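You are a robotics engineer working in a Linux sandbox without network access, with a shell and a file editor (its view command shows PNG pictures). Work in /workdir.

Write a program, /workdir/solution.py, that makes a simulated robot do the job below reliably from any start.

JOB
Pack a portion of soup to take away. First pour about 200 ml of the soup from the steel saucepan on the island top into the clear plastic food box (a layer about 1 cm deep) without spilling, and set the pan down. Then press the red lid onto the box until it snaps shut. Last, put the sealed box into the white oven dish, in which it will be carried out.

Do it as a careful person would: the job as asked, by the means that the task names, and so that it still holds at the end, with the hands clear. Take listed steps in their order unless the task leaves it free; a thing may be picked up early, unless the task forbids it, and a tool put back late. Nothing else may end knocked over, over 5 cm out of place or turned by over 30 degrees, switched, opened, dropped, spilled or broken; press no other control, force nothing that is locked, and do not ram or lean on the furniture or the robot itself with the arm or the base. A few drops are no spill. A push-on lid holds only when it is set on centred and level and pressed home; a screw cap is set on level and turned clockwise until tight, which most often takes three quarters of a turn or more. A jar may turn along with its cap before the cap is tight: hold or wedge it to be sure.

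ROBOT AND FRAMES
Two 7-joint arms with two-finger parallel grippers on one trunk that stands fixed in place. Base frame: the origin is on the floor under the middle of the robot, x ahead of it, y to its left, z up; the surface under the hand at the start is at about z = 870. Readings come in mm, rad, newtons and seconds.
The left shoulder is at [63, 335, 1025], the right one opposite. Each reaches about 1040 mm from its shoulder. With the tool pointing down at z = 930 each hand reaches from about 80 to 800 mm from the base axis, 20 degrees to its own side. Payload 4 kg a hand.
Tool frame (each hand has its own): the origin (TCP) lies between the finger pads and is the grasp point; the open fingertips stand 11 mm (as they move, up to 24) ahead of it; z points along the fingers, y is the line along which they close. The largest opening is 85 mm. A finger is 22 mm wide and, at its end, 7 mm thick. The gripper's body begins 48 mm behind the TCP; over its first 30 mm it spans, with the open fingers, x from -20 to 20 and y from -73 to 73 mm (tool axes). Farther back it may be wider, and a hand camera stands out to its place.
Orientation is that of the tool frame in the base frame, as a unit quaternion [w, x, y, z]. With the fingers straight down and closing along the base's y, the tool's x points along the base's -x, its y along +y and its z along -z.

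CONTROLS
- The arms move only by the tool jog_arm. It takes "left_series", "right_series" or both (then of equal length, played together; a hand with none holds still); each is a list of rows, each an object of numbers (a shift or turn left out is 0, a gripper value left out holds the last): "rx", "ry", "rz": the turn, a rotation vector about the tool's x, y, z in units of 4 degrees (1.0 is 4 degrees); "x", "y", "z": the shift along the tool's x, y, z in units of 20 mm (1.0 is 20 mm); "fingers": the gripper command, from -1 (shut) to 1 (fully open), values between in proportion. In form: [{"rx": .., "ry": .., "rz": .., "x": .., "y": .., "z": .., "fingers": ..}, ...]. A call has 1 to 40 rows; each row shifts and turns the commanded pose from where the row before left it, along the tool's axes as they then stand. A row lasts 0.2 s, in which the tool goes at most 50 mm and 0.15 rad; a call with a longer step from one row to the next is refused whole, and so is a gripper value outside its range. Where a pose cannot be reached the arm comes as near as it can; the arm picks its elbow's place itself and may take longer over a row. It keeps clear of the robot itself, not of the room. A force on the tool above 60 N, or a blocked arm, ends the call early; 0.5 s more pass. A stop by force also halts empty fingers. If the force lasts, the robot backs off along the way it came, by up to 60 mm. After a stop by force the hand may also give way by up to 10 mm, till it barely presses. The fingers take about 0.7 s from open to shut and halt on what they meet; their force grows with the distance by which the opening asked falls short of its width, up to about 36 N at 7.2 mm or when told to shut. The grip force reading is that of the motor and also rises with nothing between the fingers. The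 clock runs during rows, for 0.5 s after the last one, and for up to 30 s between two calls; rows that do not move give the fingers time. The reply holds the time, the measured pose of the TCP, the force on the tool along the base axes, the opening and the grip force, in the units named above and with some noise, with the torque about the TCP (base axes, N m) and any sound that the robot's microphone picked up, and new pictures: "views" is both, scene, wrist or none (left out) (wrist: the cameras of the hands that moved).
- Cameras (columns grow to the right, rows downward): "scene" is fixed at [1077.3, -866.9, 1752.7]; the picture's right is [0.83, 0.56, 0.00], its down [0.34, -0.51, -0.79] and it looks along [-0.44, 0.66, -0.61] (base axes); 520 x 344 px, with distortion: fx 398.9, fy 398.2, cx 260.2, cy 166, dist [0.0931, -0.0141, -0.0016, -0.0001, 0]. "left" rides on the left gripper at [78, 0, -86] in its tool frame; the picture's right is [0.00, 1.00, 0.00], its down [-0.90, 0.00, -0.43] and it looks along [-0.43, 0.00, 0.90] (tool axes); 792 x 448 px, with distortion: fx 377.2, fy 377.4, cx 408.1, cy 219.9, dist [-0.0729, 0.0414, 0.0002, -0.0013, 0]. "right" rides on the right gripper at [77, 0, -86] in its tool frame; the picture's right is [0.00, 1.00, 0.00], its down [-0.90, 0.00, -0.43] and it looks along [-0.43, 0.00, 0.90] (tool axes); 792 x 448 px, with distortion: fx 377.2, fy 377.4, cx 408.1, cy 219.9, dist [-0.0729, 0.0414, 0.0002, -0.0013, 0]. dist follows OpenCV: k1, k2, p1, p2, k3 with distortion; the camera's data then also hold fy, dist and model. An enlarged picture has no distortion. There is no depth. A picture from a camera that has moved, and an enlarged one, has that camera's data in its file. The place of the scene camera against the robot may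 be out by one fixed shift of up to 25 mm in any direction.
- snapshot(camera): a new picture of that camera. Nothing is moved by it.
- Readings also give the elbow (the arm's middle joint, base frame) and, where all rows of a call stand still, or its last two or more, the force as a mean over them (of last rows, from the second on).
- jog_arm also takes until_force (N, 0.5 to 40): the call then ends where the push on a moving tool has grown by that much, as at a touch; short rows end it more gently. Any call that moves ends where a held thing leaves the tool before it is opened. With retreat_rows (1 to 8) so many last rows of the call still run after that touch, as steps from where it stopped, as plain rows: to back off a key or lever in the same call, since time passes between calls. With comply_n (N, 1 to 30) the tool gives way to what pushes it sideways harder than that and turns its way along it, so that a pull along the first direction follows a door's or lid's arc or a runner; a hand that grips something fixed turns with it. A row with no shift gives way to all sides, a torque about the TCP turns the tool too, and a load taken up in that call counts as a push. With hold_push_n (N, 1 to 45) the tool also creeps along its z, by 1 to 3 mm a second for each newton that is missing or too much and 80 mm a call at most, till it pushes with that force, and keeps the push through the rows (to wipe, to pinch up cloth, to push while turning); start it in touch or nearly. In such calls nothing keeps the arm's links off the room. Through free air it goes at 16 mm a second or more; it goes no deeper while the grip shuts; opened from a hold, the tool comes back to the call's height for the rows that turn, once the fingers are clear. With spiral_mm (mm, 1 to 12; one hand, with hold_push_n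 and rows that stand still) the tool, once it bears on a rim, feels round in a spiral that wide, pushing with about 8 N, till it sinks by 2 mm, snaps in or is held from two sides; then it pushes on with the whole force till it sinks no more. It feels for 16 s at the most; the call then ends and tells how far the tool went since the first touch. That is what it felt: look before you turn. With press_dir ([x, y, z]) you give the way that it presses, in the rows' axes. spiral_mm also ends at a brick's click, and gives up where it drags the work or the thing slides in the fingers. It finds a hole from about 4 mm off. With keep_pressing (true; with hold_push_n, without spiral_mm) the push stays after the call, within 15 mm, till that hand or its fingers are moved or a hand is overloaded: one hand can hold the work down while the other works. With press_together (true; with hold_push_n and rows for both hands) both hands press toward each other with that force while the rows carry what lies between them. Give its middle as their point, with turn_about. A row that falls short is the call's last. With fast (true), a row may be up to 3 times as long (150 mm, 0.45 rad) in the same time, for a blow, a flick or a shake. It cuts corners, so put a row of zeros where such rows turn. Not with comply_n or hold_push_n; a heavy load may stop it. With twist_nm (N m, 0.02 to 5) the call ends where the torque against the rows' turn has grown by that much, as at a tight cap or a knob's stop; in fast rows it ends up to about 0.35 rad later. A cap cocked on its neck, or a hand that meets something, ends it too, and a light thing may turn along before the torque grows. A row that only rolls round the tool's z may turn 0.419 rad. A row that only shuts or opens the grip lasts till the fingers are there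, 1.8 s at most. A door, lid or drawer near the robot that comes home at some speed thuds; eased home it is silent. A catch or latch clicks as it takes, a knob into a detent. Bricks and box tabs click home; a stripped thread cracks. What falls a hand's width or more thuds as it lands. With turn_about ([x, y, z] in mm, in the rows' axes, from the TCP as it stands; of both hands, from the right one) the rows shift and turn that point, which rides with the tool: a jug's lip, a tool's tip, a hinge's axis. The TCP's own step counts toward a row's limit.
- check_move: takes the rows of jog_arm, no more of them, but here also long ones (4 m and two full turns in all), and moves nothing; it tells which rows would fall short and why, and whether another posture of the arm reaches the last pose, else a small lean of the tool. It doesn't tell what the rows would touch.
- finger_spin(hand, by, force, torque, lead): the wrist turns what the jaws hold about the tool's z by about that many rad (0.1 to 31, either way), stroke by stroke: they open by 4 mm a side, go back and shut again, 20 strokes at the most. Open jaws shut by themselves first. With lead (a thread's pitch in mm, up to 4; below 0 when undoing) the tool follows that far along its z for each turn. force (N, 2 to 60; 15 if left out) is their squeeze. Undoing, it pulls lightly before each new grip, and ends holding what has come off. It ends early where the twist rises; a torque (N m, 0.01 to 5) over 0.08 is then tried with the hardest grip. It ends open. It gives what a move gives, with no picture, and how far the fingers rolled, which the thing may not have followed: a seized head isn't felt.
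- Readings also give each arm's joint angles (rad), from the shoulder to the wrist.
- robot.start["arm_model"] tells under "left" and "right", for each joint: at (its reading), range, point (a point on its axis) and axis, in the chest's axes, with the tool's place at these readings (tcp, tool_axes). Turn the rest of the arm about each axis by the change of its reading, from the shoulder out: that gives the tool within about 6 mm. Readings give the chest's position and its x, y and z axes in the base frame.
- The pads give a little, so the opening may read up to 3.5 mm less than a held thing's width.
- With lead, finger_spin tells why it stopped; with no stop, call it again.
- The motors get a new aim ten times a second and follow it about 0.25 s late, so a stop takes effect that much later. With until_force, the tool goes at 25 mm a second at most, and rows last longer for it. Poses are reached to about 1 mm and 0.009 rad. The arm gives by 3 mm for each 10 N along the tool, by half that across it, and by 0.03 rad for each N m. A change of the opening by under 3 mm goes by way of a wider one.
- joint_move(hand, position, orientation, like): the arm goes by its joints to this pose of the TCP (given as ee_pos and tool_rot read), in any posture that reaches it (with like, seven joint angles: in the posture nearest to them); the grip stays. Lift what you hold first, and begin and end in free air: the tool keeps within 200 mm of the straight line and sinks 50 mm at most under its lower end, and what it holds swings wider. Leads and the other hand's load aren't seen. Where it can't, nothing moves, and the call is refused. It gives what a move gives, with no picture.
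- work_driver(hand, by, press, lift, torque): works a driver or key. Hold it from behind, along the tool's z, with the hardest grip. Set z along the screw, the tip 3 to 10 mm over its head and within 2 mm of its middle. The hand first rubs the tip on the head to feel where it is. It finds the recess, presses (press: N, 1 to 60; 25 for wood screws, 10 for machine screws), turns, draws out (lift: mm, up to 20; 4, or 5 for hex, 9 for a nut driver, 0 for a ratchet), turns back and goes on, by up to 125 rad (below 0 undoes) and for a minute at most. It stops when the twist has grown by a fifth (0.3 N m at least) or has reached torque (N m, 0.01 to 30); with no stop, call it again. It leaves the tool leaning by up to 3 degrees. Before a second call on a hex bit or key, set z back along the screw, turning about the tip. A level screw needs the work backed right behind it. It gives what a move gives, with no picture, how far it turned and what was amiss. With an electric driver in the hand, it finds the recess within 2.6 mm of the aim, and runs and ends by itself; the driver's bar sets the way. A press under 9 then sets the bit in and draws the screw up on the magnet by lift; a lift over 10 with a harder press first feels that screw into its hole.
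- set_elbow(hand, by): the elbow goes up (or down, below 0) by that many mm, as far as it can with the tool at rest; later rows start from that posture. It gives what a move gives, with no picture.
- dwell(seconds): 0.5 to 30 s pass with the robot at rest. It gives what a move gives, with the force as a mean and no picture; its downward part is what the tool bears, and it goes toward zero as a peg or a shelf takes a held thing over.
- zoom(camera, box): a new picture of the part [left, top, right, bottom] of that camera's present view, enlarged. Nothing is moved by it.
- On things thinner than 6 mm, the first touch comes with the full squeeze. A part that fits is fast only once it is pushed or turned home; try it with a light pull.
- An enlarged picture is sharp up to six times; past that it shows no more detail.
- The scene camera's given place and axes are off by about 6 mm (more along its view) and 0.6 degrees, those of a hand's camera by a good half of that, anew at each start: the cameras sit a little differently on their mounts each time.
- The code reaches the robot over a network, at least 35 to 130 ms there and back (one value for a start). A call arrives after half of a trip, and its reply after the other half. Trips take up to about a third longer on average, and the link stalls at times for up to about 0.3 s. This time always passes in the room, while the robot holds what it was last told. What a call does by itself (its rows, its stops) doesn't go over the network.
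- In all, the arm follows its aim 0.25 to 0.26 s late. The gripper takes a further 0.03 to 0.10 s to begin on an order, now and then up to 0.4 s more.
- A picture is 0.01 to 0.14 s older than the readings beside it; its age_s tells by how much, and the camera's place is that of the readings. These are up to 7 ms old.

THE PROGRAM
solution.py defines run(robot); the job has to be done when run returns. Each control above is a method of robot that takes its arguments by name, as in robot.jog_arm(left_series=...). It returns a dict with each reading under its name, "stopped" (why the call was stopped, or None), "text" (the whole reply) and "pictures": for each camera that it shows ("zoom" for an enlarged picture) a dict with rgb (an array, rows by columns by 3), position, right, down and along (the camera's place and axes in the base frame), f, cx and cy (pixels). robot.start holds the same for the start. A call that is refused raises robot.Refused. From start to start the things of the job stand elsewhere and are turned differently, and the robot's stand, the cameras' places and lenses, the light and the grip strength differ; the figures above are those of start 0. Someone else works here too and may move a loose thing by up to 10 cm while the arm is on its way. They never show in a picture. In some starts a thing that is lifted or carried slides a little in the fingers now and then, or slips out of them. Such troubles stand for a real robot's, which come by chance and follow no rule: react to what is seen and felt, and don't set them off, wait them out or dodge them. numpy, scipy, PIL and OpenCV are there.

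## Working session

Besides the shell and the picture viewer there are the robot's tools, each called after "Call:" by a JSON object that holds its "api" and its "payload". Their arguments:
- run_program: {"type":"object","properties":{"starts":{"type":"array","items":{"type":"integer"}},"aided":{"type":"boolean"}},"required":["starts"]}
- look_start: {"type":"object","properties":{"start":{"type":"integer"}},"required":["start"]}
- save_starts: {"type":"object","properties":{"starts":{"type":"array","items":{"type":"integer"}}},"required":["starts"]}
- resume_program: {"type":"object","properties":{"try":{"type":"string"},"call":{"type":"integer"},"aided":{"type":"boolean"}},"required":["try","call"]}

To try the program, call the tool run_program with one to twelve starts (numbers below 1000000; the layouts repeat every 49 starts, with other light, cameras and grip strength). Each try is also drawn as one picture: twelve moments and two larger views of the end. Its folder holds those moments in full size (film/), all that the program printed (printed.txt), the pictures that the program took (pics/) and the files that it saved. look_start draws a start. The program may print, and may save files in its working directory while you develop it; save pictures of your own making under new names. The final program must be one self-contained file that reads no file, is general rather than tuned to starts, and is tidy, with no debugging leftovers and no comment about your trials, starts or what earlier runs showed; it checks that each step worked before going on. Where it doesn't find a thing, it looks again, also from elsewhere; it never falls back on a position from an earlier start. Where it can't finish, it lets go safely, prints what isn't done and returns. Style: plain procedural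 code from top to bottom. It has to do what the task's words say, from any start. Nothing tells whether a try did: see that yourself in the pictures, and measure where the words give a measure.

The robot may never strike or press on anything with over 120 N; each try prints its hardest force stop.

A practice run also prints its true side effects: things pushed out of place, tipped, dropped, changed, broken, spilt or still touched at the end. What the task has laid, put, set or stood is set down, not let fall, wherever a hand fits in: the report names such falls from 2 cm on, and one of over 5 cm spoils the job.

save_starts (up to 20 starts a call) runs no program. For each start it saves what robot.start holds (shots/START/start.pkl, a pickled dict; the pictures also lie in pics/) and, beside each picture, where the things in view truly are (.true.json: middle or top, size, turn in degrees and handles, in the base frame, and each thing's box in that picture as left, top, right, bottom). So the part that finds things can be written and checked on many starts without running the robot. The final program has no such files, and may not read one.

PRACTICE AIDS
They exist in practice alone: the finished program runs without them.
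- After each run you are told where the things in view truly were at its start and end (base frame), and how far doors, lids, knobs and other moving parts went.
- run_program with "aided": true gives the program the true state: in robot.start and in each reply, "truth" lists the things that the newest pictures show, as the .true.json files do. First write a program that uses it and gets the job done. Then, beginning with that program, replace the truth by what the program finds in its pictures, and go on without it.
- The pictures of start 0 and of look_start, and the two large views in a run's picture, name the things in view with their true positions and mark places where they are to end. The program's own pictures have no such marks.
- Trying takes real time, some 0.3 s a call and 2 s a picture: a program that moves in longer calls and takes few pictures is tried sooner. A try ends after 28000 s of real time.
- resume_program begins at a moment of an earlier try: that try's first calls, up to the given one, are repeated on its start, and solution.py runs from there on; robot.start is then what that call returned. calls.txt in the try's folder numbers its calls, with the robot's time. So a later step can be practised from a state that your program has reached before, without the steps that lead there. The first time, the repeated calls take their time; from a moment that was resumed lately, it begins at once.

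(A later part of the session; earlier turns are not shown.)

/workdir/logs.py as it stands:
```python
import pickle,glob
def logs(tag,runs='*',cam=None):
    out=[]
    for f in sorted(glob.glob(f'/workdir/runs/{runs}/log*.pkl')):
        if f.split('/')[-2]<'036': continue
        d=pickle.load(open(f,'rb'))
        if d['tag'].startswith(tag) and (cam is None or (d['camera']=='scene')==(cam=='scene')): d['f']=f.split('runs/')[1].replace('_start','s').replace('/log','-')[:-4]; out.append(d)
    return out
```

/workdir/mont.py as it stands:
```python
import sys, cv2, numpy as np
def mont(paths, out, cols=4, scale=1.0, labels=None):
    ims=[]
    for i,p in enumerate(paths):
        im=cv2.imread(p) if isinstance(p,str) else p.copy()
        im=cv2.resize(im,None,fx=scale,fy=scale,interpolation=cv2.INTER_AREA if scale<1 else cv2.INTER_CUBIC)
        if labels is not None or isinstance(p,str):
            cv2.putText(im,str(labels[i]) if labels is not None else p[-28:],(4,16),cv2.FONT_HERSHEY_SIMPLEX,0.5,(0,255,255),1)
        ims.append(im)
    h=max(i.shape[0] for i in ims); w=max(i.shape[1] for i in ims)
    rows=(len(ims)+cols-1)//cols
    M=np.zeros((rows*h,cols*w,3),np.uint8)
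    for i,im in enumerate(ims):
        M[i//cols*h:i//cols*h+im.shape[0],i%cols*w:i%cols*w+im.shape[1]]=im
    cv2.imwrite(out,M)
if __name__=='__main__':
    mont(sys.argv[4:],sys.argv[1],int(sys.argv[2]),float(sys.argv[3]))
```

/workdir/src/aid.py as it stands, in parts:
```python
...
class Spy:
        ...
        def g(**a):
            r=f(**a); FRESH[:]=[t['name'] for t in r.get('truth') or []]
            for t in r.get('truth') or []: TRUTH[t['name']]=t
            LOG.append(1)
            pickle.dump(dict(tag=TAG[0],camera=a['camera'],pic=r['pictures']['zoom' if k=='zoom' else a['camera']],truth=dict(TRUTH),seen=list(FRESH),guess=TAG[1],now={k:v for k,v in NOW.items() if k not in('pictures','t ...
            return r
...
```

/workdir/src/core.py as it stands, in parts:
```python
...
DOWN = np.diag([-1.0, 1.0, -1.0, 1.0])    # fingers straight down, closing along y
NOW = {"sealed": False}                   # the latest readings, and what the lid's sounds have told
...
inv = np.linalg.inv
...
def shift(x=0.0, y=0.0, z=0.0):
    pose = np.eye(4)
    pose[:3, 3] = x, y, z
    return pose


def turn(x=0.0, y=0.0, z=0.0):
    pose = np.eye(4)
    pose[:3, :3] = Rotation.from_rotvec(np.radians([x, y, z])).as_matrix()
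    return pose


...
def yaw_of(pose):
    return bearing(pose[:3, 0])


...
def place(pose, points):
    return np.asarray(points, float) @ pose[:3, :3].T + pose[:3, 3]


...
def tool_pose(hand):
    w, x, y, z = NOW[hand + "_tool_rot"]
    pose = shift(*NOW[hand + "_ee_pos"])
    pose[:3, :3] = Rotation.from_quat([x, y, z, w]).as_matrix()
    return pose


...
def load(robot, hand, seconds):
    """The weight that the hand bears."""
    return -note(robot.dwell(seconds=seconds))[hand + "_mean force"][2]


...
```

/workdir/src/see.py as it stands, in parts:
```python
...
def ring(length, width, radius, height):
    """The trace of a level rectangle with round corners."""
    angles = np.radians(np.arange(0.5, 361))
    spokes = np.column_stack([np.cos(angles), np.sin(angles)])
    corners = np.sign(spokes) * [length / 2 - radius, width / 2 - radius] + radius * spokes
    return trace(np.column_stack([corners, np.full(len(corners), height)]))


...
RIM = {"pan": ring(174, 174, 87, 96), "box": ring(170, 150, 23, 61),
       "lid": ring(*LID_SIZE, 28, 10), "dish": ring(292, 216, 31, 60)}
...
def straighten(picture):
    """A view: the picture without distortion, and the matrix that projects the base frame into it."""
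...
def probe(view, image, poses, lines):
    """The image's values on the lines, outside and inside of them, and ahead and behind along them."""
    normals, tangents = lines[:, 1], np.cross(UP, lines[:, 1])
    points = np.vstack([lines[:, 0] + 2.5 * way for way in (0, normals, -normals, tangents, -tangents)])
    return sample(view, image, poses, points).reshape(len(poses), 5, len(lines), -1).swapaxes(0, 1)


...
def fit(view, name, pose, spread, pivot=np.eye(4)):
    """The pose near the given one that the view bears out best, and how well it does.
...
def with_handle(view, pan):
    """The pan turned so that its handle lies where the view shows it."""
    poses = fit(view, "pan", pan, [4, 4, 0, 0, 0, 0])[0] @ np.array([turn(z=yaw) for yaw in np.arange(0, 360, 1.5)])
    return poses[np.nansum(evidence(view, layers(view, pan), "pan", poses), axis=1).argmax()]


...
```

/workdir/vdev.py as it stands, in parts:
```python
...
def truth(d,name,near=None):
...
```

```bash
cd /workdir; export MALLOC_TRIM_THRESHOLD_=1000000000 MALLOC_MMAP_THRESHOLD_=1000000000 OMP_NUM_THREADS=1 OPENBLAS_NUM_THREADS=1
cat > v10.py <<'E'
exec(open('vdev.py').read())
S=sorted(pickle.load(open('/tmp/S.pkl','rb')),key=lambda d:d['f'])
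RIM['soup']=ring(166,166,83,85)
ev0=evidence
def evidence(view,image,name,poses):
    if name=='soup':
        _, outer, inner, _, _ = probe(view, image, poses, RIM['soup'])
        return np.tanh((inner - outer)[..., 3] / 0.25)
    return ev0(view,image,name,poses)
G=shift(-118, 0, 61.4) @ turn(y=-39) @ turn(z=180) @ DOWN
def pitch(h): g=inv(h); return np.degrees(np.arctan2(-g[2,2],g[0,2]))
for d in S:
    NOW.update(d['now']); T=tool_pose(d['camera']); v=straighten(d['pic']); t=truth(d,'pan'); out=f"{d['f']:11} true {pitch(inv(T)@t):.1f} "
    for name,sp in (('pan',[2,1,0,0,4,.5]),('soup',[3,2,0,0,6,.5])):
        p,q=fit(v,name,T@inv(G),sp,shift(-220,0,88)); out+=f"| q{q:.2f} dp {pitch(inv(T)@p)-pitch(inv(T)@t):5.1f} {str((inv(t)@p)[:3,3]):20} "
    print(out)
E
python3 v10.py
```

```text
036s2-007   true 51.3 | q0.35 dp  -1.3 [-2.8 -2.3 -5.2]     | q0.64 dp  -5.3 [ -7.2  -2.7 -20. ]  
036s2-008   true 41.5 | q0.35 dp  -0.0 [-1.3 -2.7 -1.6]     | q0.75 dp  -0.1 [-0.3 -2.2 -1.6]     
036s2-011   true 41.2 | q0.50 dp  -0.5 [-3.4 -4.6 -3.1]     | q0.82 dp   0.0 [-1.  -3.1 -0.8]     
036s2-029   true 41.3 | q0.41 dp  -1.0 [-3.1 -4.9 -4.6]     | q0.62 dp   0.2 [-2.3 -2.9 -0.3]     
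036s2-032   true 40.7 | q0.32 dp  -0.1 [-1.9 -2.4 -1.4]     | q0.57 dp  -0.2 [-0.9 -2.8 -1.5]     
036s7-010   true 51.3 | q0.39 dp   0.1 [-0.3 -0.5  0.1]     | q0.57 dp  -3.9 [ -4.8  -1.1 -15.1]  
036s7-011   true 50.9 | q0.34 dp   1.9 [ 0.5 -0.6  6.9]     | q0.60 dp  -0.4 [-2.4 -1.  -2. ]     
036s7-014   true 50.6 | q0.36 dp   0.4 [-1.6 -1.7 -0.3]     | q0.65 dp   0.8 [-0.3 -0.9  1.6]     
036s7-034   true 50.7 | q0.33 dp   0.8 [-1.  -1.2  2.1]     | q0.51 dp   1.6 [-1.9  0.3  5. ]     
036s7-037   true 51.3 | q0.38 dp  -0.2 [-0.6 -0.6 -0.4]     | q0.59 dp  -4.8 [ -5.2  -1.5 -17.9]  
038s0-007   true 51.4 | q0.32 dp  -4.7 [ -8.7   1.8 -18.3]  | q0.60 dp  -5.4 [ -9.3   1.7 -20.9]  
038s0-008   true 50.6 | q0.33 dp   0.9 [-1.1  2.8  1.9]     | q0.64 dp  -0.6 [-4.5  3.1 -4.2]     
038s0-011   true 50.8 | q0.38 dp   0.1 [-2.8  2.1 -0.5]     | q0.69 dp   0.8 [-2.1  3.3  1.9]     
038s0-029   true 50.6 | q0.34 dp   0.2 [-2.3  2.7 -0.9]     | q0.56 dp   1.2 [-3.2  4.1  2.9]     
038s0-032   true 51.2 | q0.27 dp  -7.4 [-12.2   3.5 -28.3]  | q0.61 dp  -5.1 [ -9.    1.5 -19.9]  
038s21-014  true 51.5 | q0.35 dp  -1.4 [-0.4  3.9 -5.4]     | q0.63 dp  -5.6 [ -4.7   3.5 -20.9]  
038s21-015  true 42.6 | q0.27 dp   2.0 [ 1.8 -6.   6.8]     | q0.64 dp  -3.0 [ -1.2  -4.4 -11.7]  
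038s21-018  true 40.9 | q0.24 dp   7.8 [ 5.5 -0.7 28.8]     | q0.81 dp  -0.3 [ 2.1  2.7 -1.6]     
038s21-033  true 40.6 | q0.39 dp  -0.0 [ 0.3  1.6 -0.6]     | q0.62 dp  -0.3 [ 0.7  2.7 -1.6]     
038s21-036  true 34.9 | q0.22 dp  13.2 [ 3.   1.7 51.1]     | q0.78 dp  -1.0 [ 1.1  4.  -1.5]     
038s38-010  true 51.6 | q0.32 dp  -3.2 [ -5.3  -1.8 -12.5]  | q0.61 dp  -0.5 [-2.8 -1.2 -2.1]     
038s38-011  true 51.1 | q0.33 dp   1.4 [-0.5 -1.8  4.8]     | q0.62 dp  -3.1 [ -5.5   0.2 -12.4]  
038s38-014  true 50.7 | q0.33 dp  -2.5 [ -4.4  -1.7 -10.9]  | q0.66 dp   1.2 [-0.4 -1.4  3.4]     
038s38-035  true 50.7 | q0.30 dp   1.0 [-1.3  0.4  2.7]     | q0.52 dp   1.1 [-3.3 -1.6  3.2]     
038s38-038  true 50.6 | q0.31 dp  -3.4 [ -6.2  -0.9 -14.3]  | q0.60 dp  -3.2 [ -5.8  -1.  -13.5]  
038s8-007   true 51.4 | q0.30 dp   0.7 [-3.1 -3.1  2.6]     | q0.62 dp  -3.3 [ -8.5  -3.3 -12.5]  
038s8-008   true 50.3 | q0.27 dp  -1.9 [-5.9  1.1 -8.2]     | q0.64 dp  -0.1 [-4.4 -3.2 -1.3]     
038s8-011   true 50.6 | q0.32 dp  -2.1 [-5.8 -0.9 -8.8]     | q0.67 dp  -0.0 [-3.8 -3.  -0.8]     
038s8-027   true 50.8 | q0.27 dp  -2.4 [ -6.6  -1.2 -10. ]  | q0.54 dp   0.6 [-5.3 -2.7  1.5]     
038s8-030   true 50.8 | q0.28 dp  -2.1 [-5.9  2.7 -9. ]     | q0.61 dp  -4.7 [ -8.9  -0.9 -18.6]  
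039s0-008   true 51.5 | q0.36 dp   0.1 [-2.6  3.5  0.6]     | q0.60 dp  -4.8 [ -8.6   2.1 -18. ]  
039s0-009   true 50.7 | q0.33 dp   1.1 [-1.6  4.5  3.1]     | q0.64 dp  -0.6 [-4.4  4.6 -3.4]     
039s0-012   true 50.7 | q0.37 dp   0.7 [-1.8 -1.4  2.5]     | q0.67 dp  -0.0 [-3.   0.7 -0.5]     
039s0-035   true 50.7 | q0.26 dp  -2.3 [-6.4 -3.9 -9.4]     | q0.67 dp  -2.3 [-5.3 -2.5 -9.4]     
039s0-038   true 50.8 | q0.30 dp   1.8 [-1.3 -4.9  6.2]     | q0.60 dp  -4.0 [ -8.1  -4.2 -15.9]  
039s2-007   true 51.1 | q0.36 dp  -1.2 [-1.9 -3.  -4.8]     | q0.65 dp  -5.0 [ -6.3  -3.  -19.2]  
039s2-008   true 41.2 | q0.35 dp   0.4 [-1.3 -2.6 -0.3]     | q0.74 dp   0.3 [-0.5 -2.7 -0.4]     
039s2-010   true 41.0 | q0.50 dp  -0.5 [-2.6 -4.6 -3.1]     | q0.83 dp   0.1 [-0.7 -2.9 -0.4]     
039s2-031   true 41.1 | q0.17 dp   6.6 [ 5.5  2.5 25.4]     | q0.72 dp  -0.5 [-2.1 -1.9 -2.1]     
039s2-034   true 40.8 | q0.33 dp  -0.1 [-1.6 -2.9 -2. ]     | q0.56 dp  -0.3 [-0.5 -2.6 -2.3]     
040s12-010  true 51.5 | q0.31 dp  -4.6 [ -7.6   1.4 -17.2]  | q0.65 dp  -0.9 [-3.2  1.2 -3.3]     
040s12-011  true 40.8 | q0.35 dp   0.7 [-3.  -0.1  1.3]     | q0.79 dp   0.8 [-1.3  0.1  2.1]     
040s12-013  true 40.5 | q0.50 dp   0.2 [-3.4 -1.8  0. ]     | q0.84 dp   0.9 [-1.4 -0.6  2.9]     
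040s12-033  true 40.4 | q0.42 dp   0.4 [-2.6 -0.3  0.6]     | q0.64 dp   0.8 [-2.4  0.3  2. ]     
040s12-036  true 34.5 | q0.40 dp   0.9 [-2.6  0.8  2.1]     | q0.78 dp   1.0 [0.  0.9 3.2]        
040s21-015  true 51.5 | q0.36 dp  -1.2 [-0.2  3.9 -5.1]     | q0.62 dp  -5.0 [ -4.8   3.3 -19. ]  
040s21-016  true 41.6 | q0.32 dp   0.5 [ 1.4  2.3 -1.4]     | q0.73 dp   0.5 [ 2.6  2.2 -1. ]     
040s21-018  true 42.3 | q0.39 dp  -1.2 [-0.8  1.2 -6. ]     | q0.82 dp  -0.3 [ 1.7  2.8 -2.1]     
040s21-018  true 42.3 | q0.39 dp  -1.2 [-0.8  1.2 -6. ]     | q0.82 dp  -0.3 [ 1.7  2.8 -2.1]     
040s21-022  true 28.9 | q0.20 dp  20.3 [-2.5  2.7 78.9]     | q0.40 dp  -0.4 [-3.8  3.6  1.9]     
040s3-007   true 51.4 | q0.35 dp   1.0 [-1.3  1.1  4.1]     | q0.64 dp  -0.1 [-2.   0.8  0. ]     
040s3-008   true 51.0 | q0.34 dp   1.4 [-0.7  1.7  5.1]     | q0.65 dp  -3.6 [ -5.    1.4 -14.2]  
040s3-010   true 46.6 | q0.31 dp  -0.7 [-5.   5.1 -2.7]     | q0.70 dp   0.6 [-1.8  2.1  2.5]     
040s3-036   true 46.5 | q0.33 dp  -1.2 [-4.9  7.  -3.9]     | q0.69 dp  -1.0 [-3.3  5.  -3.1]     
040s3-039   true 40.9 | q0.34 dp   1.8 [-2.7  0.3  7.5]     | q0.69 dp  -0.5 [-1.8 -1.1 -0.5]     
040s4-007   true 51.5 | q0.34 dp  -0.8 [-1.1  1.  -2.7]     | q0.68 dp  -1.6 [-1.9  0.7 -5.9]     
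040s4-008   true 43.3 | q0.37 dp  -2.9 [ -1.9  -6.3 -11.9]  | q0.75 dp  -1.7 [ 0.6 -3.7 -7.5]     
040s4-010   true 42.4 | q0.38 dp   2.1 [ 1.8 -7.7  5.9]     | q0.74 dp  -0.8 [ 0.9 -4.6 -4.8]     
040s4-476   true 48.4 | q0.31 dp  -1.2 [-2.3 -8.8 -5.5]     | q0.61 dp  -3.0 [ -3.9  -5.9 -12.2]  
040s4-551   true 48.4 | q0.32 dp  -4.1 [ -4.9  -9.9 -16.1]  | q0.73 dp  -3.0 [ -2.2  -8.  -11.9]  
040s6-010   true 51.5 | q0.31 dp  -1.4 [ 2.   2.7 -5.9]     | q0.58 dp   0.2 [3.3 1.9 0.1]        
040s6-011   true 50.5 | q0.32 dp  -2.1 [ 1.3  1.9 -9.9]     | q0.60 dp  -0.8 [ 3.   2.8 -5.2]     
040s6-014   true 50.5 | q0.32 dp   3.5 [ 6.2  1.4 12. ]     | q0.62 dp   3.4 [ 6.5  2.1 11.5]     
040s6-031   true 50.8 | q0.35 dp   1.3 [4.2 4.1 3.6]        | q0.59 dp   2.7 [4.5 1.6 8.9]        
040s6-034   true 50.8 | q0.31 dp  -2.3 [  1.5   2.9 -10.2]  | q0.58 dp  -5.3 [ -0.1   2.6 -21.3]  
```

```bash
cd /workdir; export MALLOC_TRIM_THRESHOLD_=1000000000 MALLOC_MMAP_THRESHOLD_=1000000000 OMP_NUM_THREADS=1 OPENBLAS_NUM_THREADS=1
cat > v10.py <<'E'
exec(open('vdev.py').read())
S=sorted(pickle.load(open('/tmp/S.pkl','rb')),key=lambda d:d['f'])
SOUP=ring(166,166,83,85)
ev0=evidence
def ev1(view,image,name,poses):
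    _, outer, inner, _, _ = probe(view, image, poses, SOUP)
    return np.hstack([np.tanh((inner - outer)[..., 3] / K),ev0(view,image,name,poses)])
G=shift(-118, 0, 61.4) @ turn(y=-39) @ turn(z=180) @ DOWN
def pitch(h): g=inv(h); return np.degrees(np.arctan2(-g[2,2],g[0,2]))
if sys.argv[1]=='a':
  R=[]
  for d in S:
    NOW.update(d['now']); T=tool_pose(d['camera']); v=straighten(d['pic']); t=truth(d,'pan'); r=[pitch(inv(T)@t)]
    for K in (.25,.12):
        evidence=ev1
        p,q=fit(v,'pan',T@inv(G),[3,2,0,0,6,.5],shift(-220,0,88)); r+=[q*100,pitch(inv(T)@p)-r[0]]
    R.append(r)
  R=np.array(sorted(R)); print(R)
else:
  rng=np.random.default_rng(0); K=.2
  for d in logs('measure pan','0[34]*','hand')[-40:]+[d for d in logs('pick pan','0[34]*','hand') if 'saucepan' in d['seen']][-30:]:
    v=straighten(d['pic']); t=truth(d,'pan'); g=t@shift(*rng.normal(size=2)*4)@turn(z=rng.normal()*2); out=d['f'].ljust(11)+d['tag'][:4]
    for evidence in (ev0,ev1):
        p,q=fit(v,'pan',g if d['tag'][0]=='m' else with_handle(v,g),[5,5,0,0,0,3]); e=inv(t)@p; out+=f" | q{q:.2f} {str(e[:2,3]):14} {yaw_of(e):5.1f} grasp y {place(e,[-118,0,0])[1]:5.1f} tail {place(e,[-211,0,0])[1]:5.1f}"
    print(out)
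E
python3 v10.py a > /tmp/a.txt & python3 v10.py b; wait; cat /tmp/a.txt
```

```text
036s7-005  meas | q0.45 [-2.5 -3.8]      0.1 grasp y  -4.0 tail  -4.2 | q0.53 [-2.5 -3.4]     -0.0 grasp y  -3.4 tail  -3.4
036s7-008  meas | q0.51 [-0.   0.1]      0.1 grasp y  -0.1 tail  -0.3 | q0.55 [0.1 0.1]        0.1 grasp y  -0.2 tail  -0.4
036s7-009  meas | q0.69 [-0.6 -0. ]      0.8 grasp y  -1.7 tail  -2.9 | q0.76 [-0.8 -0.1]      0.8 grasp y  -1.7 tail  -2.9
038s0-005  meas | q0.65 [-1.3  4.5]      0.8 grasp y   2.8 tail   1.4 | q0.69 [-1.2  4.5]      0.8 grasp y   2.7 tail   1.4
038s0-006  meas | q0.63 [-1.9  4. ]      0.5 grasp y   3.0 tail   2.2 | q0.75 [-2.2  3.9]      0.5 grasp y   3.0 tail   2.2
038s21-012 meas | q0.37 [1.1 4.7]        1.4 grasp y   1.9 tail  -0.3 | q0.54 [0.8 4.5]        1.3 grasp y   1.9 tail  -0.2
038s21-013 meas | q0.41 [1.1 2.6]        0.6 grasp y   1.4 tail   0.5 | q0.58 [0.8 3. ]        0.7 grasp y   1.4 tail   0.2
038s25-005 meas | q0.34 [3.9 2.2]       -1.1 grasp y   4.4 tail   6.2 | q0.43 [1.3 5.4]        0.2 grasp y   4.9 tail   4.6
038s38-005 meas | q0.30 [ 1.7 -4.6]      0.6 grasp y  -5.9 tail  -6.9 | q0.37 [ 1.7 -4.6]      0.5 grasp y  -5.7 tail  -6.6
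038s38-008 meas | q0.37 [-2.1 -2.8]     -0.3 grasp y  -2.1 tail  -1.6 | q0.44 [-2.  -2.8]     -0.3 grasp y  -2.1 tail  -1.6
038s38-009 meas | q0.50 [-2.3 -1.9]      0.6 grasp y  -3.1 tail  -4.1 | q0.64 [-2.4 -2. ]      0.5 grasp y  -3.2 tail  -4.0
038s8-005  meas | q0.59 [-3.4 -2.3]      1.0 grasp y  -4.4 tail  -6.0 | q0.59 [-3.3 -2.3]      1.0 grasp y  -4.4 tail  -6.1
038s8-006  meas | q0.54 [-4.1 -2.9]      0.8 grasp y  -4.5 tail  -5.8 | q0.68 [-4.2 -2.9]      0.8 grasp y  -4.5 tail  -5.8
039s0-006  meas | q0.69 [-0.9  4.6]      0.9 grasp y   2.7 tail   1.3 | q0.72 [-0.9  4.5]      0.9 grasp y   2.8 tail   1.4
039s0-007  meas | q0.64 [-1.8  4. ]      0.6 grasp y   2.7 tail   1.6 | q0.75 [-2.3  3.7]      0.5 grasp y   2.7 tail   1.9
039s2-005  meas | q0.53 [-0.7 -1.5]      0.5 grasp y  -2.5 tail  -3.3 | q0.66 [-0.7 -1.5]      0.5 grasp y  -2.6 tail  -3.5
039s2-006  meas | q0.44 [-0.5 -2.8]     -0.2 grasp y  -2.5 tail  -2.2 | q0.63 [-0.7 -2.8]     -0.2 grasp y  -2.4 tail  -2.2
040s12-005 meas | q0.34 [1.2 1. ]        1.7 grasp y  -2.5 tail  -5.3 | q0.52 [1.  0.8]        1.7 grasp y  -2.6 tail  -5.4
040s12-008 meas | q0.49 [-1.7  0.6]     -0.6 grasp y   1.8 tail   2.8 | q0.62 [-1.4  0.6]     -0.6 grasp y   1.7 tail   2.7
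040s12-009 meas | q0.46 [-1.7  0.2]      0.7 grasp y  -1.2 tail  -2.3 | q0.68 [-1.7  0.2]      0.7 grasp y  -1.2 tail  -2.2
040s21-013 meas | q0.39 [1.3 4.4]        1.4 grasp y   1.5 tail  -0.7 | q0.55 [0.7 4.2]        1.3 grasp y   1.5 tail  -0.6
040s21-014 meas | q0.39 [1.7 3. ]        0.8 grasp y   1.5 tail   0.2 | q0.57 [1.4 3.1]        0.8 grasp y   1.4 tail   0.0
040s3-005  meas | q0.39 [-2.7  0.5]      0.0 grasp y   0.4 tail   0.3 | q0.44 [-2.6  0.5]      0.1 grasp y   0.4 tail   0.2
040s3-006  meas | q0.38 [-3.   2.3]      1.8 grasp y  -1.4 tail  -4.4 | q0.57 [-2.9  2.4]      1.8 grasp y  -1.3 tail  -4.3
040s4-005  meas | q0.54 [2.3 2.1]       -1.2 grasp y   4.6 tail   6.6 | q0.61 [2.5 2.2]       -1.2 grasp y   4.6 tail   6.6
040s4-006  meas | q0.50 [1.6 2.1]       -0.8 grasp y   3.7 tail   5.0 | q0.70 [1.6 2.1]       -0.8 grasp y   3.7 tail   5.0
040s4-080  meas | q0.51 [1.9 2.5]       -1.2 grasp y   5.1 tail   7.1 | q0.59 [2.2 2.5]       -1.2 grasp y   5.1 tail   7.1
040s4-081  meas | q0.51 [0.8 2.6]       -0.7 grasp y   4.2 tail   5.4 | q0.69 [0.8 2.6]       -0.8 grasp y   4.2 tail   5.5
040s4-172  meas | q0.53 [3.  1.3]       -1.0 grasp y   3.4 tail   5.0 | q0.60 [3.5 1. ]       -0.4 grasp y   1.9 tail   2.6
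040s4-173  meas | q0.50 [2.1 1.8]        0.1 grasp y   1.6 tail   1.5 | q0.70 [2.  1.8]        0.1 grasp y   1.6 tail   1.5
040s4-279  meas | q0.42 [5.2 6.2]        0.2 grasp y   5.7 tail   5.4 | q0.56 [4.9 5.8]        0.1 grasp y   5.6 tail   5.4
040s4-284  meas | q0.58 [2.2 1.5]        0.3 grasp y   0.9 tail   0.4 | q0.64 [2.6 1.5]        0.3 grasp y   1.0 tail   0.5
040s4-285  meas | q0.54 [0.9 1.1]        0.0 grasp y   1.0 tail   0.9 | q0.69 [0.8 1.3]        0.1 grasp y   1.0 tail   0.8
040s4-390  meas | q0.59 [2.7 2.2]        0.2 grasp y   1.8 tail   1.5 | q0.65 [2.9 2.2]        0.2 grasp y   1.8 tail   1.6
040s4-391  meas | q0.54 [1.8 1.4]        0.1 grasp y   1.3 tail   1.2 | q0.69 [1.4 1.4]        0.0 grasp y   1.3 tail   1.3
040s4-484  meas | q0.57 [2.6 1.2]        0.2 grasp y   0.8 tail   0.5 | q0.64 [2.9 1.2]        0.2 grasp y   0.8 tail   0.4
040s4-485  meas | q0.54 [1.6 0.3]       -1.7 grasp y   3.9 tail   6.7 | q0.69 [1.3 0.4]       -0.1 grasp y   0.6 tail   0.7
040s6-005  meas | q0.40 [-3.8  7.8]      0.1 grasp y   7.6 tail   7.3 | q0.42 [-3.7  7.9]      0.1 grasp y   7.6 tail   7.3
040s6-008  meas | q0.50 [2.7 1.6]       -0.2 grasp y   1.9 tail   2.2 | q0.47 [2.7 1.5]       -0.2 grasp y   1.9 tail   2.2
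040s6-009  meas | q0.44 [2.5 0.4]       -0.7 grasp y   1.8 tail   3.0 | q0.54 [2.5 0.4]       -0.7 grasp y   1.8 tail   3.0
036s25-007 pick | q0.41 [ 2.3 -4. ]     -1.0 grasp y  -1.9 tail  -0.3 | q0.44 [ 2.4 -3.9]     -1.0 grasp y  -1.9 tail  -0.3
036s7-004  pick | q0.34 [-1.8 -3.6]     -2.1 grasp y   0.6 tail   4.0 | q0.47 [-2.  0.]       -1.0 grasp y   2.1 tail   3.7
036s7-007  pick | q0.36 [ 0.5 -1.3]     -0.2 grasp y  -0.8 tail  -0.5 | q0.48 [ 1.  -1.5]     -0.4 grasp y  -0.7 tail  -0.1
038s0-004  pick | q0.44 [3.5 4.3]        1.0 grasp y   2.2 tail   0.5 | q0.54 [3.5 4.3]        1.0 grasp y   2.2 tail   0.5
038s16-004 pick | q0.36 [4.4 0.6]        0.8 grasp y  -1.0 tail  -2.3 | q0.50 [4.3 0.5]        0.8 grasp y  -1.1 tail  -2.4
038s21-004 pick | q0.44 [4.2 2.9]        1.5 grasp y  -0.2 tail  -2.5 | q0.56 [4.1 2.9]        1.5 grasp y  -0.1 tail  -2.4
038s21-011 pick | q0.42 [5.  2.7]        1.5 grasp y  -0.4 tail  -2.8 | q0.54 [4.8 2.8]        1.5 grasp y  -0.4 tail  -2.9
038s25-004 pick | q0.39 [4.3 1.3]        0.0 grasp y   1.2 tail   1.2 | q0.44 [4.3 2. ]       -1.0 grasp y   3.9 tail   5.5
038s25-007 pick | q0.40 [ 0.9 -3.8]     -1.2 grasp y  -1.3 tail   0.7 | q0.43 [ 3.  -3.5]     -1.3 grasp y  -0.9 tail   1.2
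038s38-004 pick | q0.33 [-3.9  1.3]      0.7 grasp y  -0.1 tail  -1.2 | q0.42 [ 0.4 -2.2]     -0.2 grasp y  -1.7 tail  -1.4
038s38-007 pick | q0.40 [ 4.  -3.1]     -0.6 grasp y  -1.9 tail  -1.0 | q0.44 [1.3 1.2]       -0.0 grasp y   1.3 tail   1.3
038s8-004  pick | q0.37 [-0.1 -3.4]      0.2 grasp y  -3.8 tail  -4.0 | q0.49 [-0.6 -3.4]      0.1 grasp y  -3.7 tail  -3.9
039s0-005  pick | q0.35 [4.1 3.7]       -1.2 grasp y   6.1 tail   8.1 | q0.49 [3.9 3.5]       -1.3 grasp y   6.2 tail   8.3
039s2-004  pick | q0.55 [ 2. -1.]       -0.5 grasp y   0.1 tail   1.0 | q0.66 [ 1.9 -1.1]     -0.6 grasp y   0.1 tail   1.1
040s12-004 pick | q0.50 [-0.3 -0.1]      0.3 grasp y  -0.8 tail  -1.3 | q0.61 [-0.3 -0.1]      0.3 grasp y  -0.7 tail  -1.1
040s12-007 pick | q0.45 [ 0.8 -0.5]      0.7 grasp y  -1.9 tail  -3.0 | q0.56 [ 0.7 -0.8]     -0.7 grasp y   0.7 tail   1.8
040s16-004 pick | q0.37 [4.8 0.2]        1.0 grasp y  -1.9 tail  -3.5 | q0.53 [ 4.9 -0.1]      0.9 grasp y  -1.9 tail  -3.3
040s21-004 pick | q0.40 [5.  3.3]        1.5 grasp y   0.2 tail  -2.2 | q0.53 [5.  3.3]        1.5 grasp y   0.2 tail  -2.2
040s21-012 pick | q0.46 [4.6 3.4]        1.6 grasp y   0.1 tail  -2.4 | q0.58 [4.4 3.4]        1.6 grasp y   0.2 tail  -2.3
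040s3-004  pick | q0.50 [0.9 2.8]        0.8 grasp y   1.1 tail  -0.2 | q0.62 [1.1 2.8]        0.8 grasp y   1.1 tail  -0.3
040s4-004  pick | q0.58 [-1.3  4.6]      0.1 grasp y   4.5 tail   4.4 | q0.62 [-1.3  4.4]     -0.6 grasp y   5.6 tail   6.6
040s4-079  pick | q0.57 [-2.6  5.3]      0.2 grasp y   4.9 tail   4.6 | q0.64 [-2.7  5.1]      0.1 grasp y   4.9 tail   4.8
040s4-171  pick | q0.61 [-1.2  4.2]     -0.2 grasp y   4.6 tail   4.9 | q0.67 [-1.1  4.1]     -0.2 grasp y   4.5 tail   4.9
040s4-278  pick | q0.57 [-1.7  4.7]     -0.1 grasp y   5.0 tail   5.2 | q0.62 [-1.7  4.7]     -0.1 grasp y   5.0 tail   5.2
040s4-281  pick | q0.53 [1.6 4.6]        0.2 grasp y   4.1 tail   3.8 | q0.59 [1.7 4.5]        0.2 grasp y   4.1 tail   3.7
040s4-283  pick | q0.51 [1.3 4.4]       -1.7 grasp y   7.8 tail  10.5 | q0.58 [1.2 4.3]       -1.7 grasp y   7.8 tail  10.5
040s4-389  pick | q0.47 [1.8 5.1]        0.3 grasp y   4.5 tail   4.0 | q0.58 [1.7 5. ]        0.3 grasp y   4.3 tail   3.8
040s4-483  pick | q0.49 [1.9 4.1]       -0.0 grasp y   4.2 tail   4.2 | q0.59 [1.9 4. ]       -0.1 grasp y   4.1 tail   4.2
040s6-004  pick | q0.36 [-2.8  0.2]     -0.9 grasp y   2.1 tail   3.5 | q0.39 [-2.6  0.4]     -0.9 grasp y   2.2 tail   3.7
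040s6-007  pick | q0.38 [0.9 3.4]       -1.3 grasp y   6.1 tail   8.3 | q0.38 [1.1 3.2]       -1.4 grasp y   6.1 tail   8.3
[[28.9 23.1 14.7 38.6 -0.5]
 [34.5 52.3  1.  63.1  0.9]
 [34.9 24.9 12.3 59.9 -1. ]
 [40.4 52.5  0.4 63.3  0.3]
 [40.5 61.3  0.3 69.4  0.3]
 [40.6 49.2 -0.4 59.3 -0.4]
 [40.7 43.7  0.  55.3  0. ]
 [40.8 51.5  0.9 59.8  0.9]
 [40.8 43.5 -0.2 55.4 -0.2]
 [40.9 42.   1.3 51.7  1.1]
 [40.9 52.8 -0.4 60.9 -0.5]
 [41.  62.1 -0.4 69.5 -0.5]
 [41.1 54.2 -1.1 64.4 -1.1]
 [41.2 60.6 -0.5 68.8 -0.6]
 [41.2 51.2  0.4 60.5  0.4]
 [41.3 46.6 -0.9 57.9 -0.9]
 [41.5 51.7  0.1 60.7  0. ]
 [41.6 47.8  0.4 57.3  0.4]
 [42.3 53.4 -1.2 61.5 -1.2]
 [42.3 53.4 -1.2 61.5 -1.2]
 [42.4 50.6 -1.2 58.2 -1.1]
 [42.6 44.1 -3.4 54.  -3.3]
 [43.3 48.7 -2.4 58.6 -2.6]
 [46.5 43.6  0.1 50.7 -1. ]
 [46.6 44.1  0.3 50.5  0.3]
 [48.4 44.3 -3.7 52.1 -4.1]
 [48.4 39.2 -3.3 46.5 -3.1]
 [50.3 39.9  1.  45.5 -2. ]
 [50.5 41.7 -2.2 49.1 -2.2]
 [50.5 43.1  1.4 49.   1.4]
 [50.6 47.1  0.  53.   0. ]
 [50.6 32.7  0.5 39.1  0.2]
 [50.6 41.3 -3.3 49.4 -3.3]
 [50.6 47.5  0.9 52.4  0.9]
 [50.6 43.9  0.6 50.4  0.6]
 [50.7 33.6  0.7 40.1  0.7]
 [50.7 44.4 -0.  50.6  0.3]
 [50.7 31.4  0.7 38.   0.7]
 [50.7 39.5 -2.2 46.3 -2.2]
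 [50.7 42.3  0.  48.   0.9]
 [50.7 43.6  1.7 48.  -2.6]
 [50.8 30.6 -0.3 37.2 -0.3]
 [50.8 40.1  3.1 46.5  1. ]
 [50.8 47.9  0.2 53.5  0.2]
 [50.8 38.8 -4.6 47.5 -4.6]
 [50.8 38.6 -2.3 45.8 -2.4]
 [50.8 40.7 -3.8 49.  -3.7]
 [50.9 42.2  0.6 48.4  0.6]
 [51.  42.6 -3.8 50.1 -3.9]
 [51.1 41.9  1.4 49.2 -3.8]
 [51.1 43.2 -1.5 51.4 -6.3]
 [51.2 39.3 -4.8 48.4 -4.8]
 [51.3 43.3 -0.1 49.6 -0.1]
 [51.3 44.6  0.  51.1  0. ]
 [51.3 42.7 -1.5 50.  -1.5]
 [51.4 38.4 -3.8 46.8 -5.7]
 [51.4 44.1  1.  48.9 -3.7]
 [51.4 44.6 -0.3 51.9 -0.4]
 [51.5 41.7 -2.  49.1 -1.9]
 [51.5 42.5 -1.9 50.  -1.8]
 [51.5 42.1 -4.5 49.3 -4.6]
 [51.5 43.1 -1.3 50.9 -5.1]
 [51.5 40.4 -1.4 46.9 -1.4]
 [51.5 44.6 -0.8 49.8 -0.8]
 [51.6 41.5 -3.5 49.1 -3.3]]
```

```bash
cd /workdir; ls; ls src; cat build.sh; cat src/core.py
```

```text
__pycache__
build.sh
build0.sh
e1.py
e10.py
e11.py
e12.py
e13.py
e14.py
e2.py
e3.py
e4.py
e5.py
e6.py
e7.py
e8.py
e9.py
kin0.py
last.sh
lib0.py
logs.py
mont.py
pics
plantest.py
pourlog.py
reach1.py
runs
shots
solution.py
src
start0
tab.py
v1.py
v10.py
v2.py
v3.py
v4.py
v4s.py
v5.py
v6.py
v7.py
v8.py
v9.py
vdev.py
view
vt.py
aid.py
aid0.py
core.py
core_v3.py
job.py
job_v1.py
job_v2.py
job_v3.py
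see.py
see0.py
see_v1.py
see_v3.py
t1.py
x1.py
x2.py
#!/bin/bash
cd /workdir; f=""; for n in "$@"; do f="$f src/$n.py"; done; cat $f > solution.py; python3 -m py_compile solution.py
"""Pours a portion of soup into the food box, snaps the lid on and puts the box into the oven dish.

Lengths are in mm, forces in N and turns in degrees, but joint angles in rad. A pose is a 4x4
matrix. The pose of a thing lies in the middle of its underside, with x along its long side;
the pan's x points from the handle to the lip.
"""
import re

import cv2
import numpy as np
from scipy.optimize import differential_evolution
from scipy.spatial.distance import cdist
from scipy.spatial.transform import Rotation

TABLE = 870.0
HANDS = ("left", "right")
OTHER = {"left": "right", "right": "left"}
UP = np.array([0.0, 0.0, 1.0])
DOWN = np.diag([-1.0, 1.0, -1.0, 1.0])    # fingers straight down, closing along y
NOW = {"sealed": False}                   # the latest readings, and what the lid's sounds have told
MOUNTS = {}                               # where each hand's camera sits on its tool
SEEN = {}                                 # where each thing was last seen
FOOTING = []                              # all the spots where things have stood
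inv = np.linalg.inv
norm = np.linalg.norm


# ---------------------------------------------------------------- poses

def shift(x=0.0, y=0.0, z=0.0):
    pose = np.eye(4)
    pose[:3, 3] = x, y, z
    return pose


def turn(x=0.0, y=0.0, z=0.0):
    pose = np.eye(4)
    pose[:3, :3] = Rotation.from_rotvec(np.radians([x, y, z])).as_matrix()
    return pose


def standing(x, y, yaw, height=0.0):
    return shift(x, y, TABLE + height) @ turn(z=yaw)


def bearing(vector):
    return np.degrees(np.arctan2(vector[1], vector[0]))


def yaw_of(pose):
    return bearing(pose[:3, 0])


def wrap(angle, period=360.0):
    return (angle + period / 2) % period - period / 2


def place(pose, points):
    return np.asarray(points, float) @ pose[:3, :3].T + pose[:3, 3]


def rotation_between(a, b):
    return Rotation.from_matrix(a[:3, :3].T @ b[:3, :3]).as_rotvec(degrees=True)


def distance(a, b):
    return norm(a[:3, 3] - b[:3, 3])


def alike(a, b, length, angle):
    return distance(a, b) < length and norm(rotation_between(a, b)) < angle


def glide(a, b, steps):
    """Evenly spaced poses that lead from a (left out) to b."""
    way, rotation = b[:3, 3] - a[:3, 3], rotation_between(a, b)
    return [shift(*way * k / steps) @ a @ turn(*rotation * k / steps) for k in range(1, steps + 1)]


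# ---------------------------------------------------------------- reach

def shoulder(hand):
    return np.add(NOW["arm_model"][hand]["point"][1], NOW["chest position"])


def forward(hand, joints):
    """Tool position and axes, and the joints' points and axes, for rows of joint angles."""
    model = NOW["arm_model"][hand]
    axes = np.tile(np.eye(3), (len(joints), 1, 1))
    origin = np.tile(NOW["chest position"], (len(joints), 1))
    points, hinges = [], []
    for axis, point, angle in zip(model["axis"], np.array(model["point"]), (joints - model["at"]).T):
        axis = np.array(axis) / norm(axis)
        points.append(axes @ point + origin)
        hinges.append(axes @ axis)
        cross, angle = np.cross(np.eye(3), axis), angle[:, None, None]
        axes = axes @ (np.eye(3) + np.sin(angle) * cross + (1 - np.cos(angle)) * (cross @ cross))
        origin = points[-1] - axes @ point
    return (axes @ model["tcp"] + origin, axes @ np.transpose(model["tool_axes"]),
            np.stack(points, 1), np.stack(hinges, 1))


def inverse(hand, poses, joints, rounds):
    """Joint angles for the poses, and how much ease is left in each posture (below 0: out of reach)."""
    low, high = np.transpose(NOW["arm_model"][hand]["range"])
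    for k in range(rounds):
        tool, axes, points, hinges = forward(hand, joints)
        twist = Rotation.from_matrix(poses[:, :3, :3] @ axes.transpose(0, 2, 1)).as_rotvec()
        error = np.hstack([(poses[:, :3, 3] - tool) / 300, twist])[..., None]
        effect = np.concatenate([np.cross(hinges, tool[:, None] - points) / 300, hinges], 2)
        jacobian = effect.transpose(0, 2, 1)
        margin = np.minimum(joints - low, high - joints)
        relax = 0.15 * np.sign((low + high) / 2 - joints) * np.clip(0.6 - margin, 0, 1) * (k < rounds - 5)
        step = relax + (effect @ np.linalg.solve(jacobian @ effect + 0.002 * np.eye(6),
                                                 error - jacobian @ relax[..., None]))[..., 0]
        joints = np.clip(joints + step / np.maximum(1, 2 * np.abs(step).max(1, keepdims=True)), low, high)
    elbow, wrist = points[:, 3], points[:, 5]
    post = (shoulder("left") + shoulder("right"))[:2] / 2
    room = np.min([elbow[:, 2] - TABLE - 150, wrist[:, 2] - TABLE - 110, norm(elbow[:, :2] - post, axis=1) - 130,
                   norm(wrist[:, :2] - post, axis=1) - 170, norm(tool[:, :2] - post, axis=1) - 190], axis=0)
    ease = np.minimum(margin.min(1), room / 100)
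    return joints, np.where(norm(error[..., 0], axis=1) < 0.01, ease, -1.0)


def rate_paths(hand, paths, least=0.08):
    """A score for each path of tool poses, and the posture to begin it in. With less ease than least it is -inf."""
    paths, present = np.array(paths), np.array(NOW[hand + "_joint angles"])
    seeds = np.array([[0, 0.4, 0, 1.5, roll, bend, spin] for spin in (-2, 0, 2)
                      for roll, bend in ((0, 1.2), (0, -0.8), (1.5, 1.0), (-1.5, 1.0))])
    seeds = np.tile(np.vstack([seeds, present]), (len(paths), 1, 1))
    tool = forward(hand, seeds[0, :1])[0][0]
    wrists = paths[:, :, :3, 3] - 310 * paths[:, :, :3, 2] - shoulder(hand)
    seeds[:, :-1, 0] = np.radians(wrap(bearing(tool - shoulder(hand)) - bearing(wrists[:, 0].T)))[:, None]
    chains, joints = np.repeat(paths, seeds.shape[1], axis=0), seeds.reshape(-1, 7)
    ease = np.repeat((735 - norm(wrists, axis=2).max(1)) / 100, seeds.shape[1])
    for k in range(paths.shape[1]):
        alive = ease > least
        if alive.any():
            joints[alive], left = inverse(hand, chains[alive, k], joints[alive], 12 if k else 30)
            ease[alive] = np.minimum(ease[alive], left)
        if k == 0:
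            first = joints.copy()
    score = np.where(ease > least, 1 + 2 * np.minimum(ease, 0.4) - 0.025 * np.abs(first - present).sum(1), -np.inf)
    score, first = score.reshape(len(paths), -1), first.reshape(len(paths), -1, 7)
    return score.max(1), first[np.arange(len(paths)), score.argmax(1)]


def best_path(hands, paths, costs, least=0.08):
    """The hand, number and first posture of the best path, or None where none can be followed.

    costs holds a number for each path, or for each hand and path.
    """
    best, top = None, -np.inf
    for hand, cost in zip(hands, np.broadcast_to(costs, (len(hands), len(paths)))):
        scores, postures = rate_paths(hand, paths, least)
        scores = scores - cost
        if scores.max() > top:
            best, top = (hand, int(scores.argmax()), postures[scores.argmax()]), scores.max()
    return best


# ---------------------------------------------------------------- motion

def note(reply):
    for hand in HANDS:
        NOW.pop(hand + "_mean force", None)
    NOW.update(reply)
    for sound in re.findall("snap|pop", str(reply.get("heard"))):
        NOW["sealed"] = sound == "snap"
    return reply


def tool_pose(hand):
    w, x, y, z = NOW[hand + "_tool_rot"]
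    pose = shift(*NOW[hand + "_ee_pos"])
    pose[:3, :3] = Rotation.from_quat([x, y, z, w]).as_matrix()
    return pose


def opening(hand):
    return NOW[hand + "_gripper_width"]


def rows_along(start, poses, step, angle):
    rows = []
    for goal in poses:
        steps = int(max(distance(start, goal) / step, norm(rotation_between(start, goal)) / angle)) + 1
        for pose in glide(start, goal, steps):
            values = [*(inv(start) @ pose)[:3, 3] / 20, *rotation_between(start, pose) / 4]
            rows.append(dict(zip(("x", "y", "z", "rx", "ry", "rz"), map(float, values))))
            start = pose
    return rows


def move(robot, hand, poses, step=35.0, angle=6.0, start=None, rest=1, **options):
    """Moves the tool through the poses, by at most step and angle a row. True if nothing stopped it."""
    rows = rows_along(tool_pose(hand) if start is None else start, poses, step, angle) + [{}] * rest
    for first in range(0, len(rows), 40):
        if note(robot.jog_arm(**{hand + "_series": rows[first:first + 40]}, **options))["stopped"]:
            return False
    return True


def rise(robot, hand, height):
    """Takes the tool straight up to that height over the table, if it is lower."""
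    pose = tool_pose(hand)
    if pose[2, 3] < TABLE + height - 5:
        move(robot, hand, [shift(z=TABLE + height - pose[2, 3]) @ pose], rest=0)


def touch_down(robot, hand, depth, force):
    """Lowers the tool till the push on it has grown by that force. True if it did."""
    goal = shift(z=-depth) @ tool_pose(hand)
    return not move(robot, hand, [goal], step=2.0, rest=0, until_force=float(force))


def set_fingers(robot, hand, width):
    note(robot.jog_arm(**{hand + "_series": [{"fingers": width / 42.5 - 1}]}))
    return opening(hand)


def load(robot, hand, seconds):
    """The weight that the hand bears."""
    return -note(robot.dwell(seconds=seconds))[hand + "_mean force"][2]


def swing(robot, hand, pose, joints=None):
    """Takes an empty hand through free air to a pose high over the table. True if it got there."""
    rise(robot, hand, 200)
    if joints is None:
        found = best_path([hand], [[pose]], [0])
        if found is None:
            return False
        joints = found[2]
    x, y, z, w = Rotation.from_matrix(pose[:3, :3]).as_quat().tolist()
    try:
        note(robot.joint_move(hand=hand, position=pose[:3, 3].tolist(), orientation=[w, x, y, z], like=joints.tolist()))
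    except robot.Refused as e:
        DBG(f"refused {hand} {str(e)[:150]}")
        return False
    return alike(tool_pose(hand), pose, 15, 5)


def travel(robot, hand, pose, joints=None):
    """Swings a hand to a pose, if need be with a stop halfway, high up and well ahead of the trunk."""
    if swing(robot, hand, pose, joints):
        return True
    halfway = glide(tool_pose(hand), pose, 2)[0]
    halfway[:3, 3] = max(halfway[0, 3], 480), halfway[1, 3], TABLE + 350
    return swing(robot, hand, halfway) and swing(robot, hand, pose, joints)


def let_go(robot, hand):
    """Sets down whatever a hand still holds, and opens the fingers."""
    if NOW[hand + "_finger_force"] > 5 and opening(hand) > 3:
        touch_down(robot, hand, tool_pose(hand)[2, 3] - TABLE - 25, 2)
        set_fingers(robot, hand, min(opening(hand) + 25, 85))


def park(robot, hand):
    """Puts a hand aside, where it hides nothing and is out of the other's way."""
    x, y, _ = shoulder(hand)
    pose = shift(x + 200, y + np.sign(y) * 260, TABLE + 330) @ turn(z=180) @ DOWN
    return alike(tool_pose(hand), pose, 30, 10) or travel(robot, hand, pose)
```

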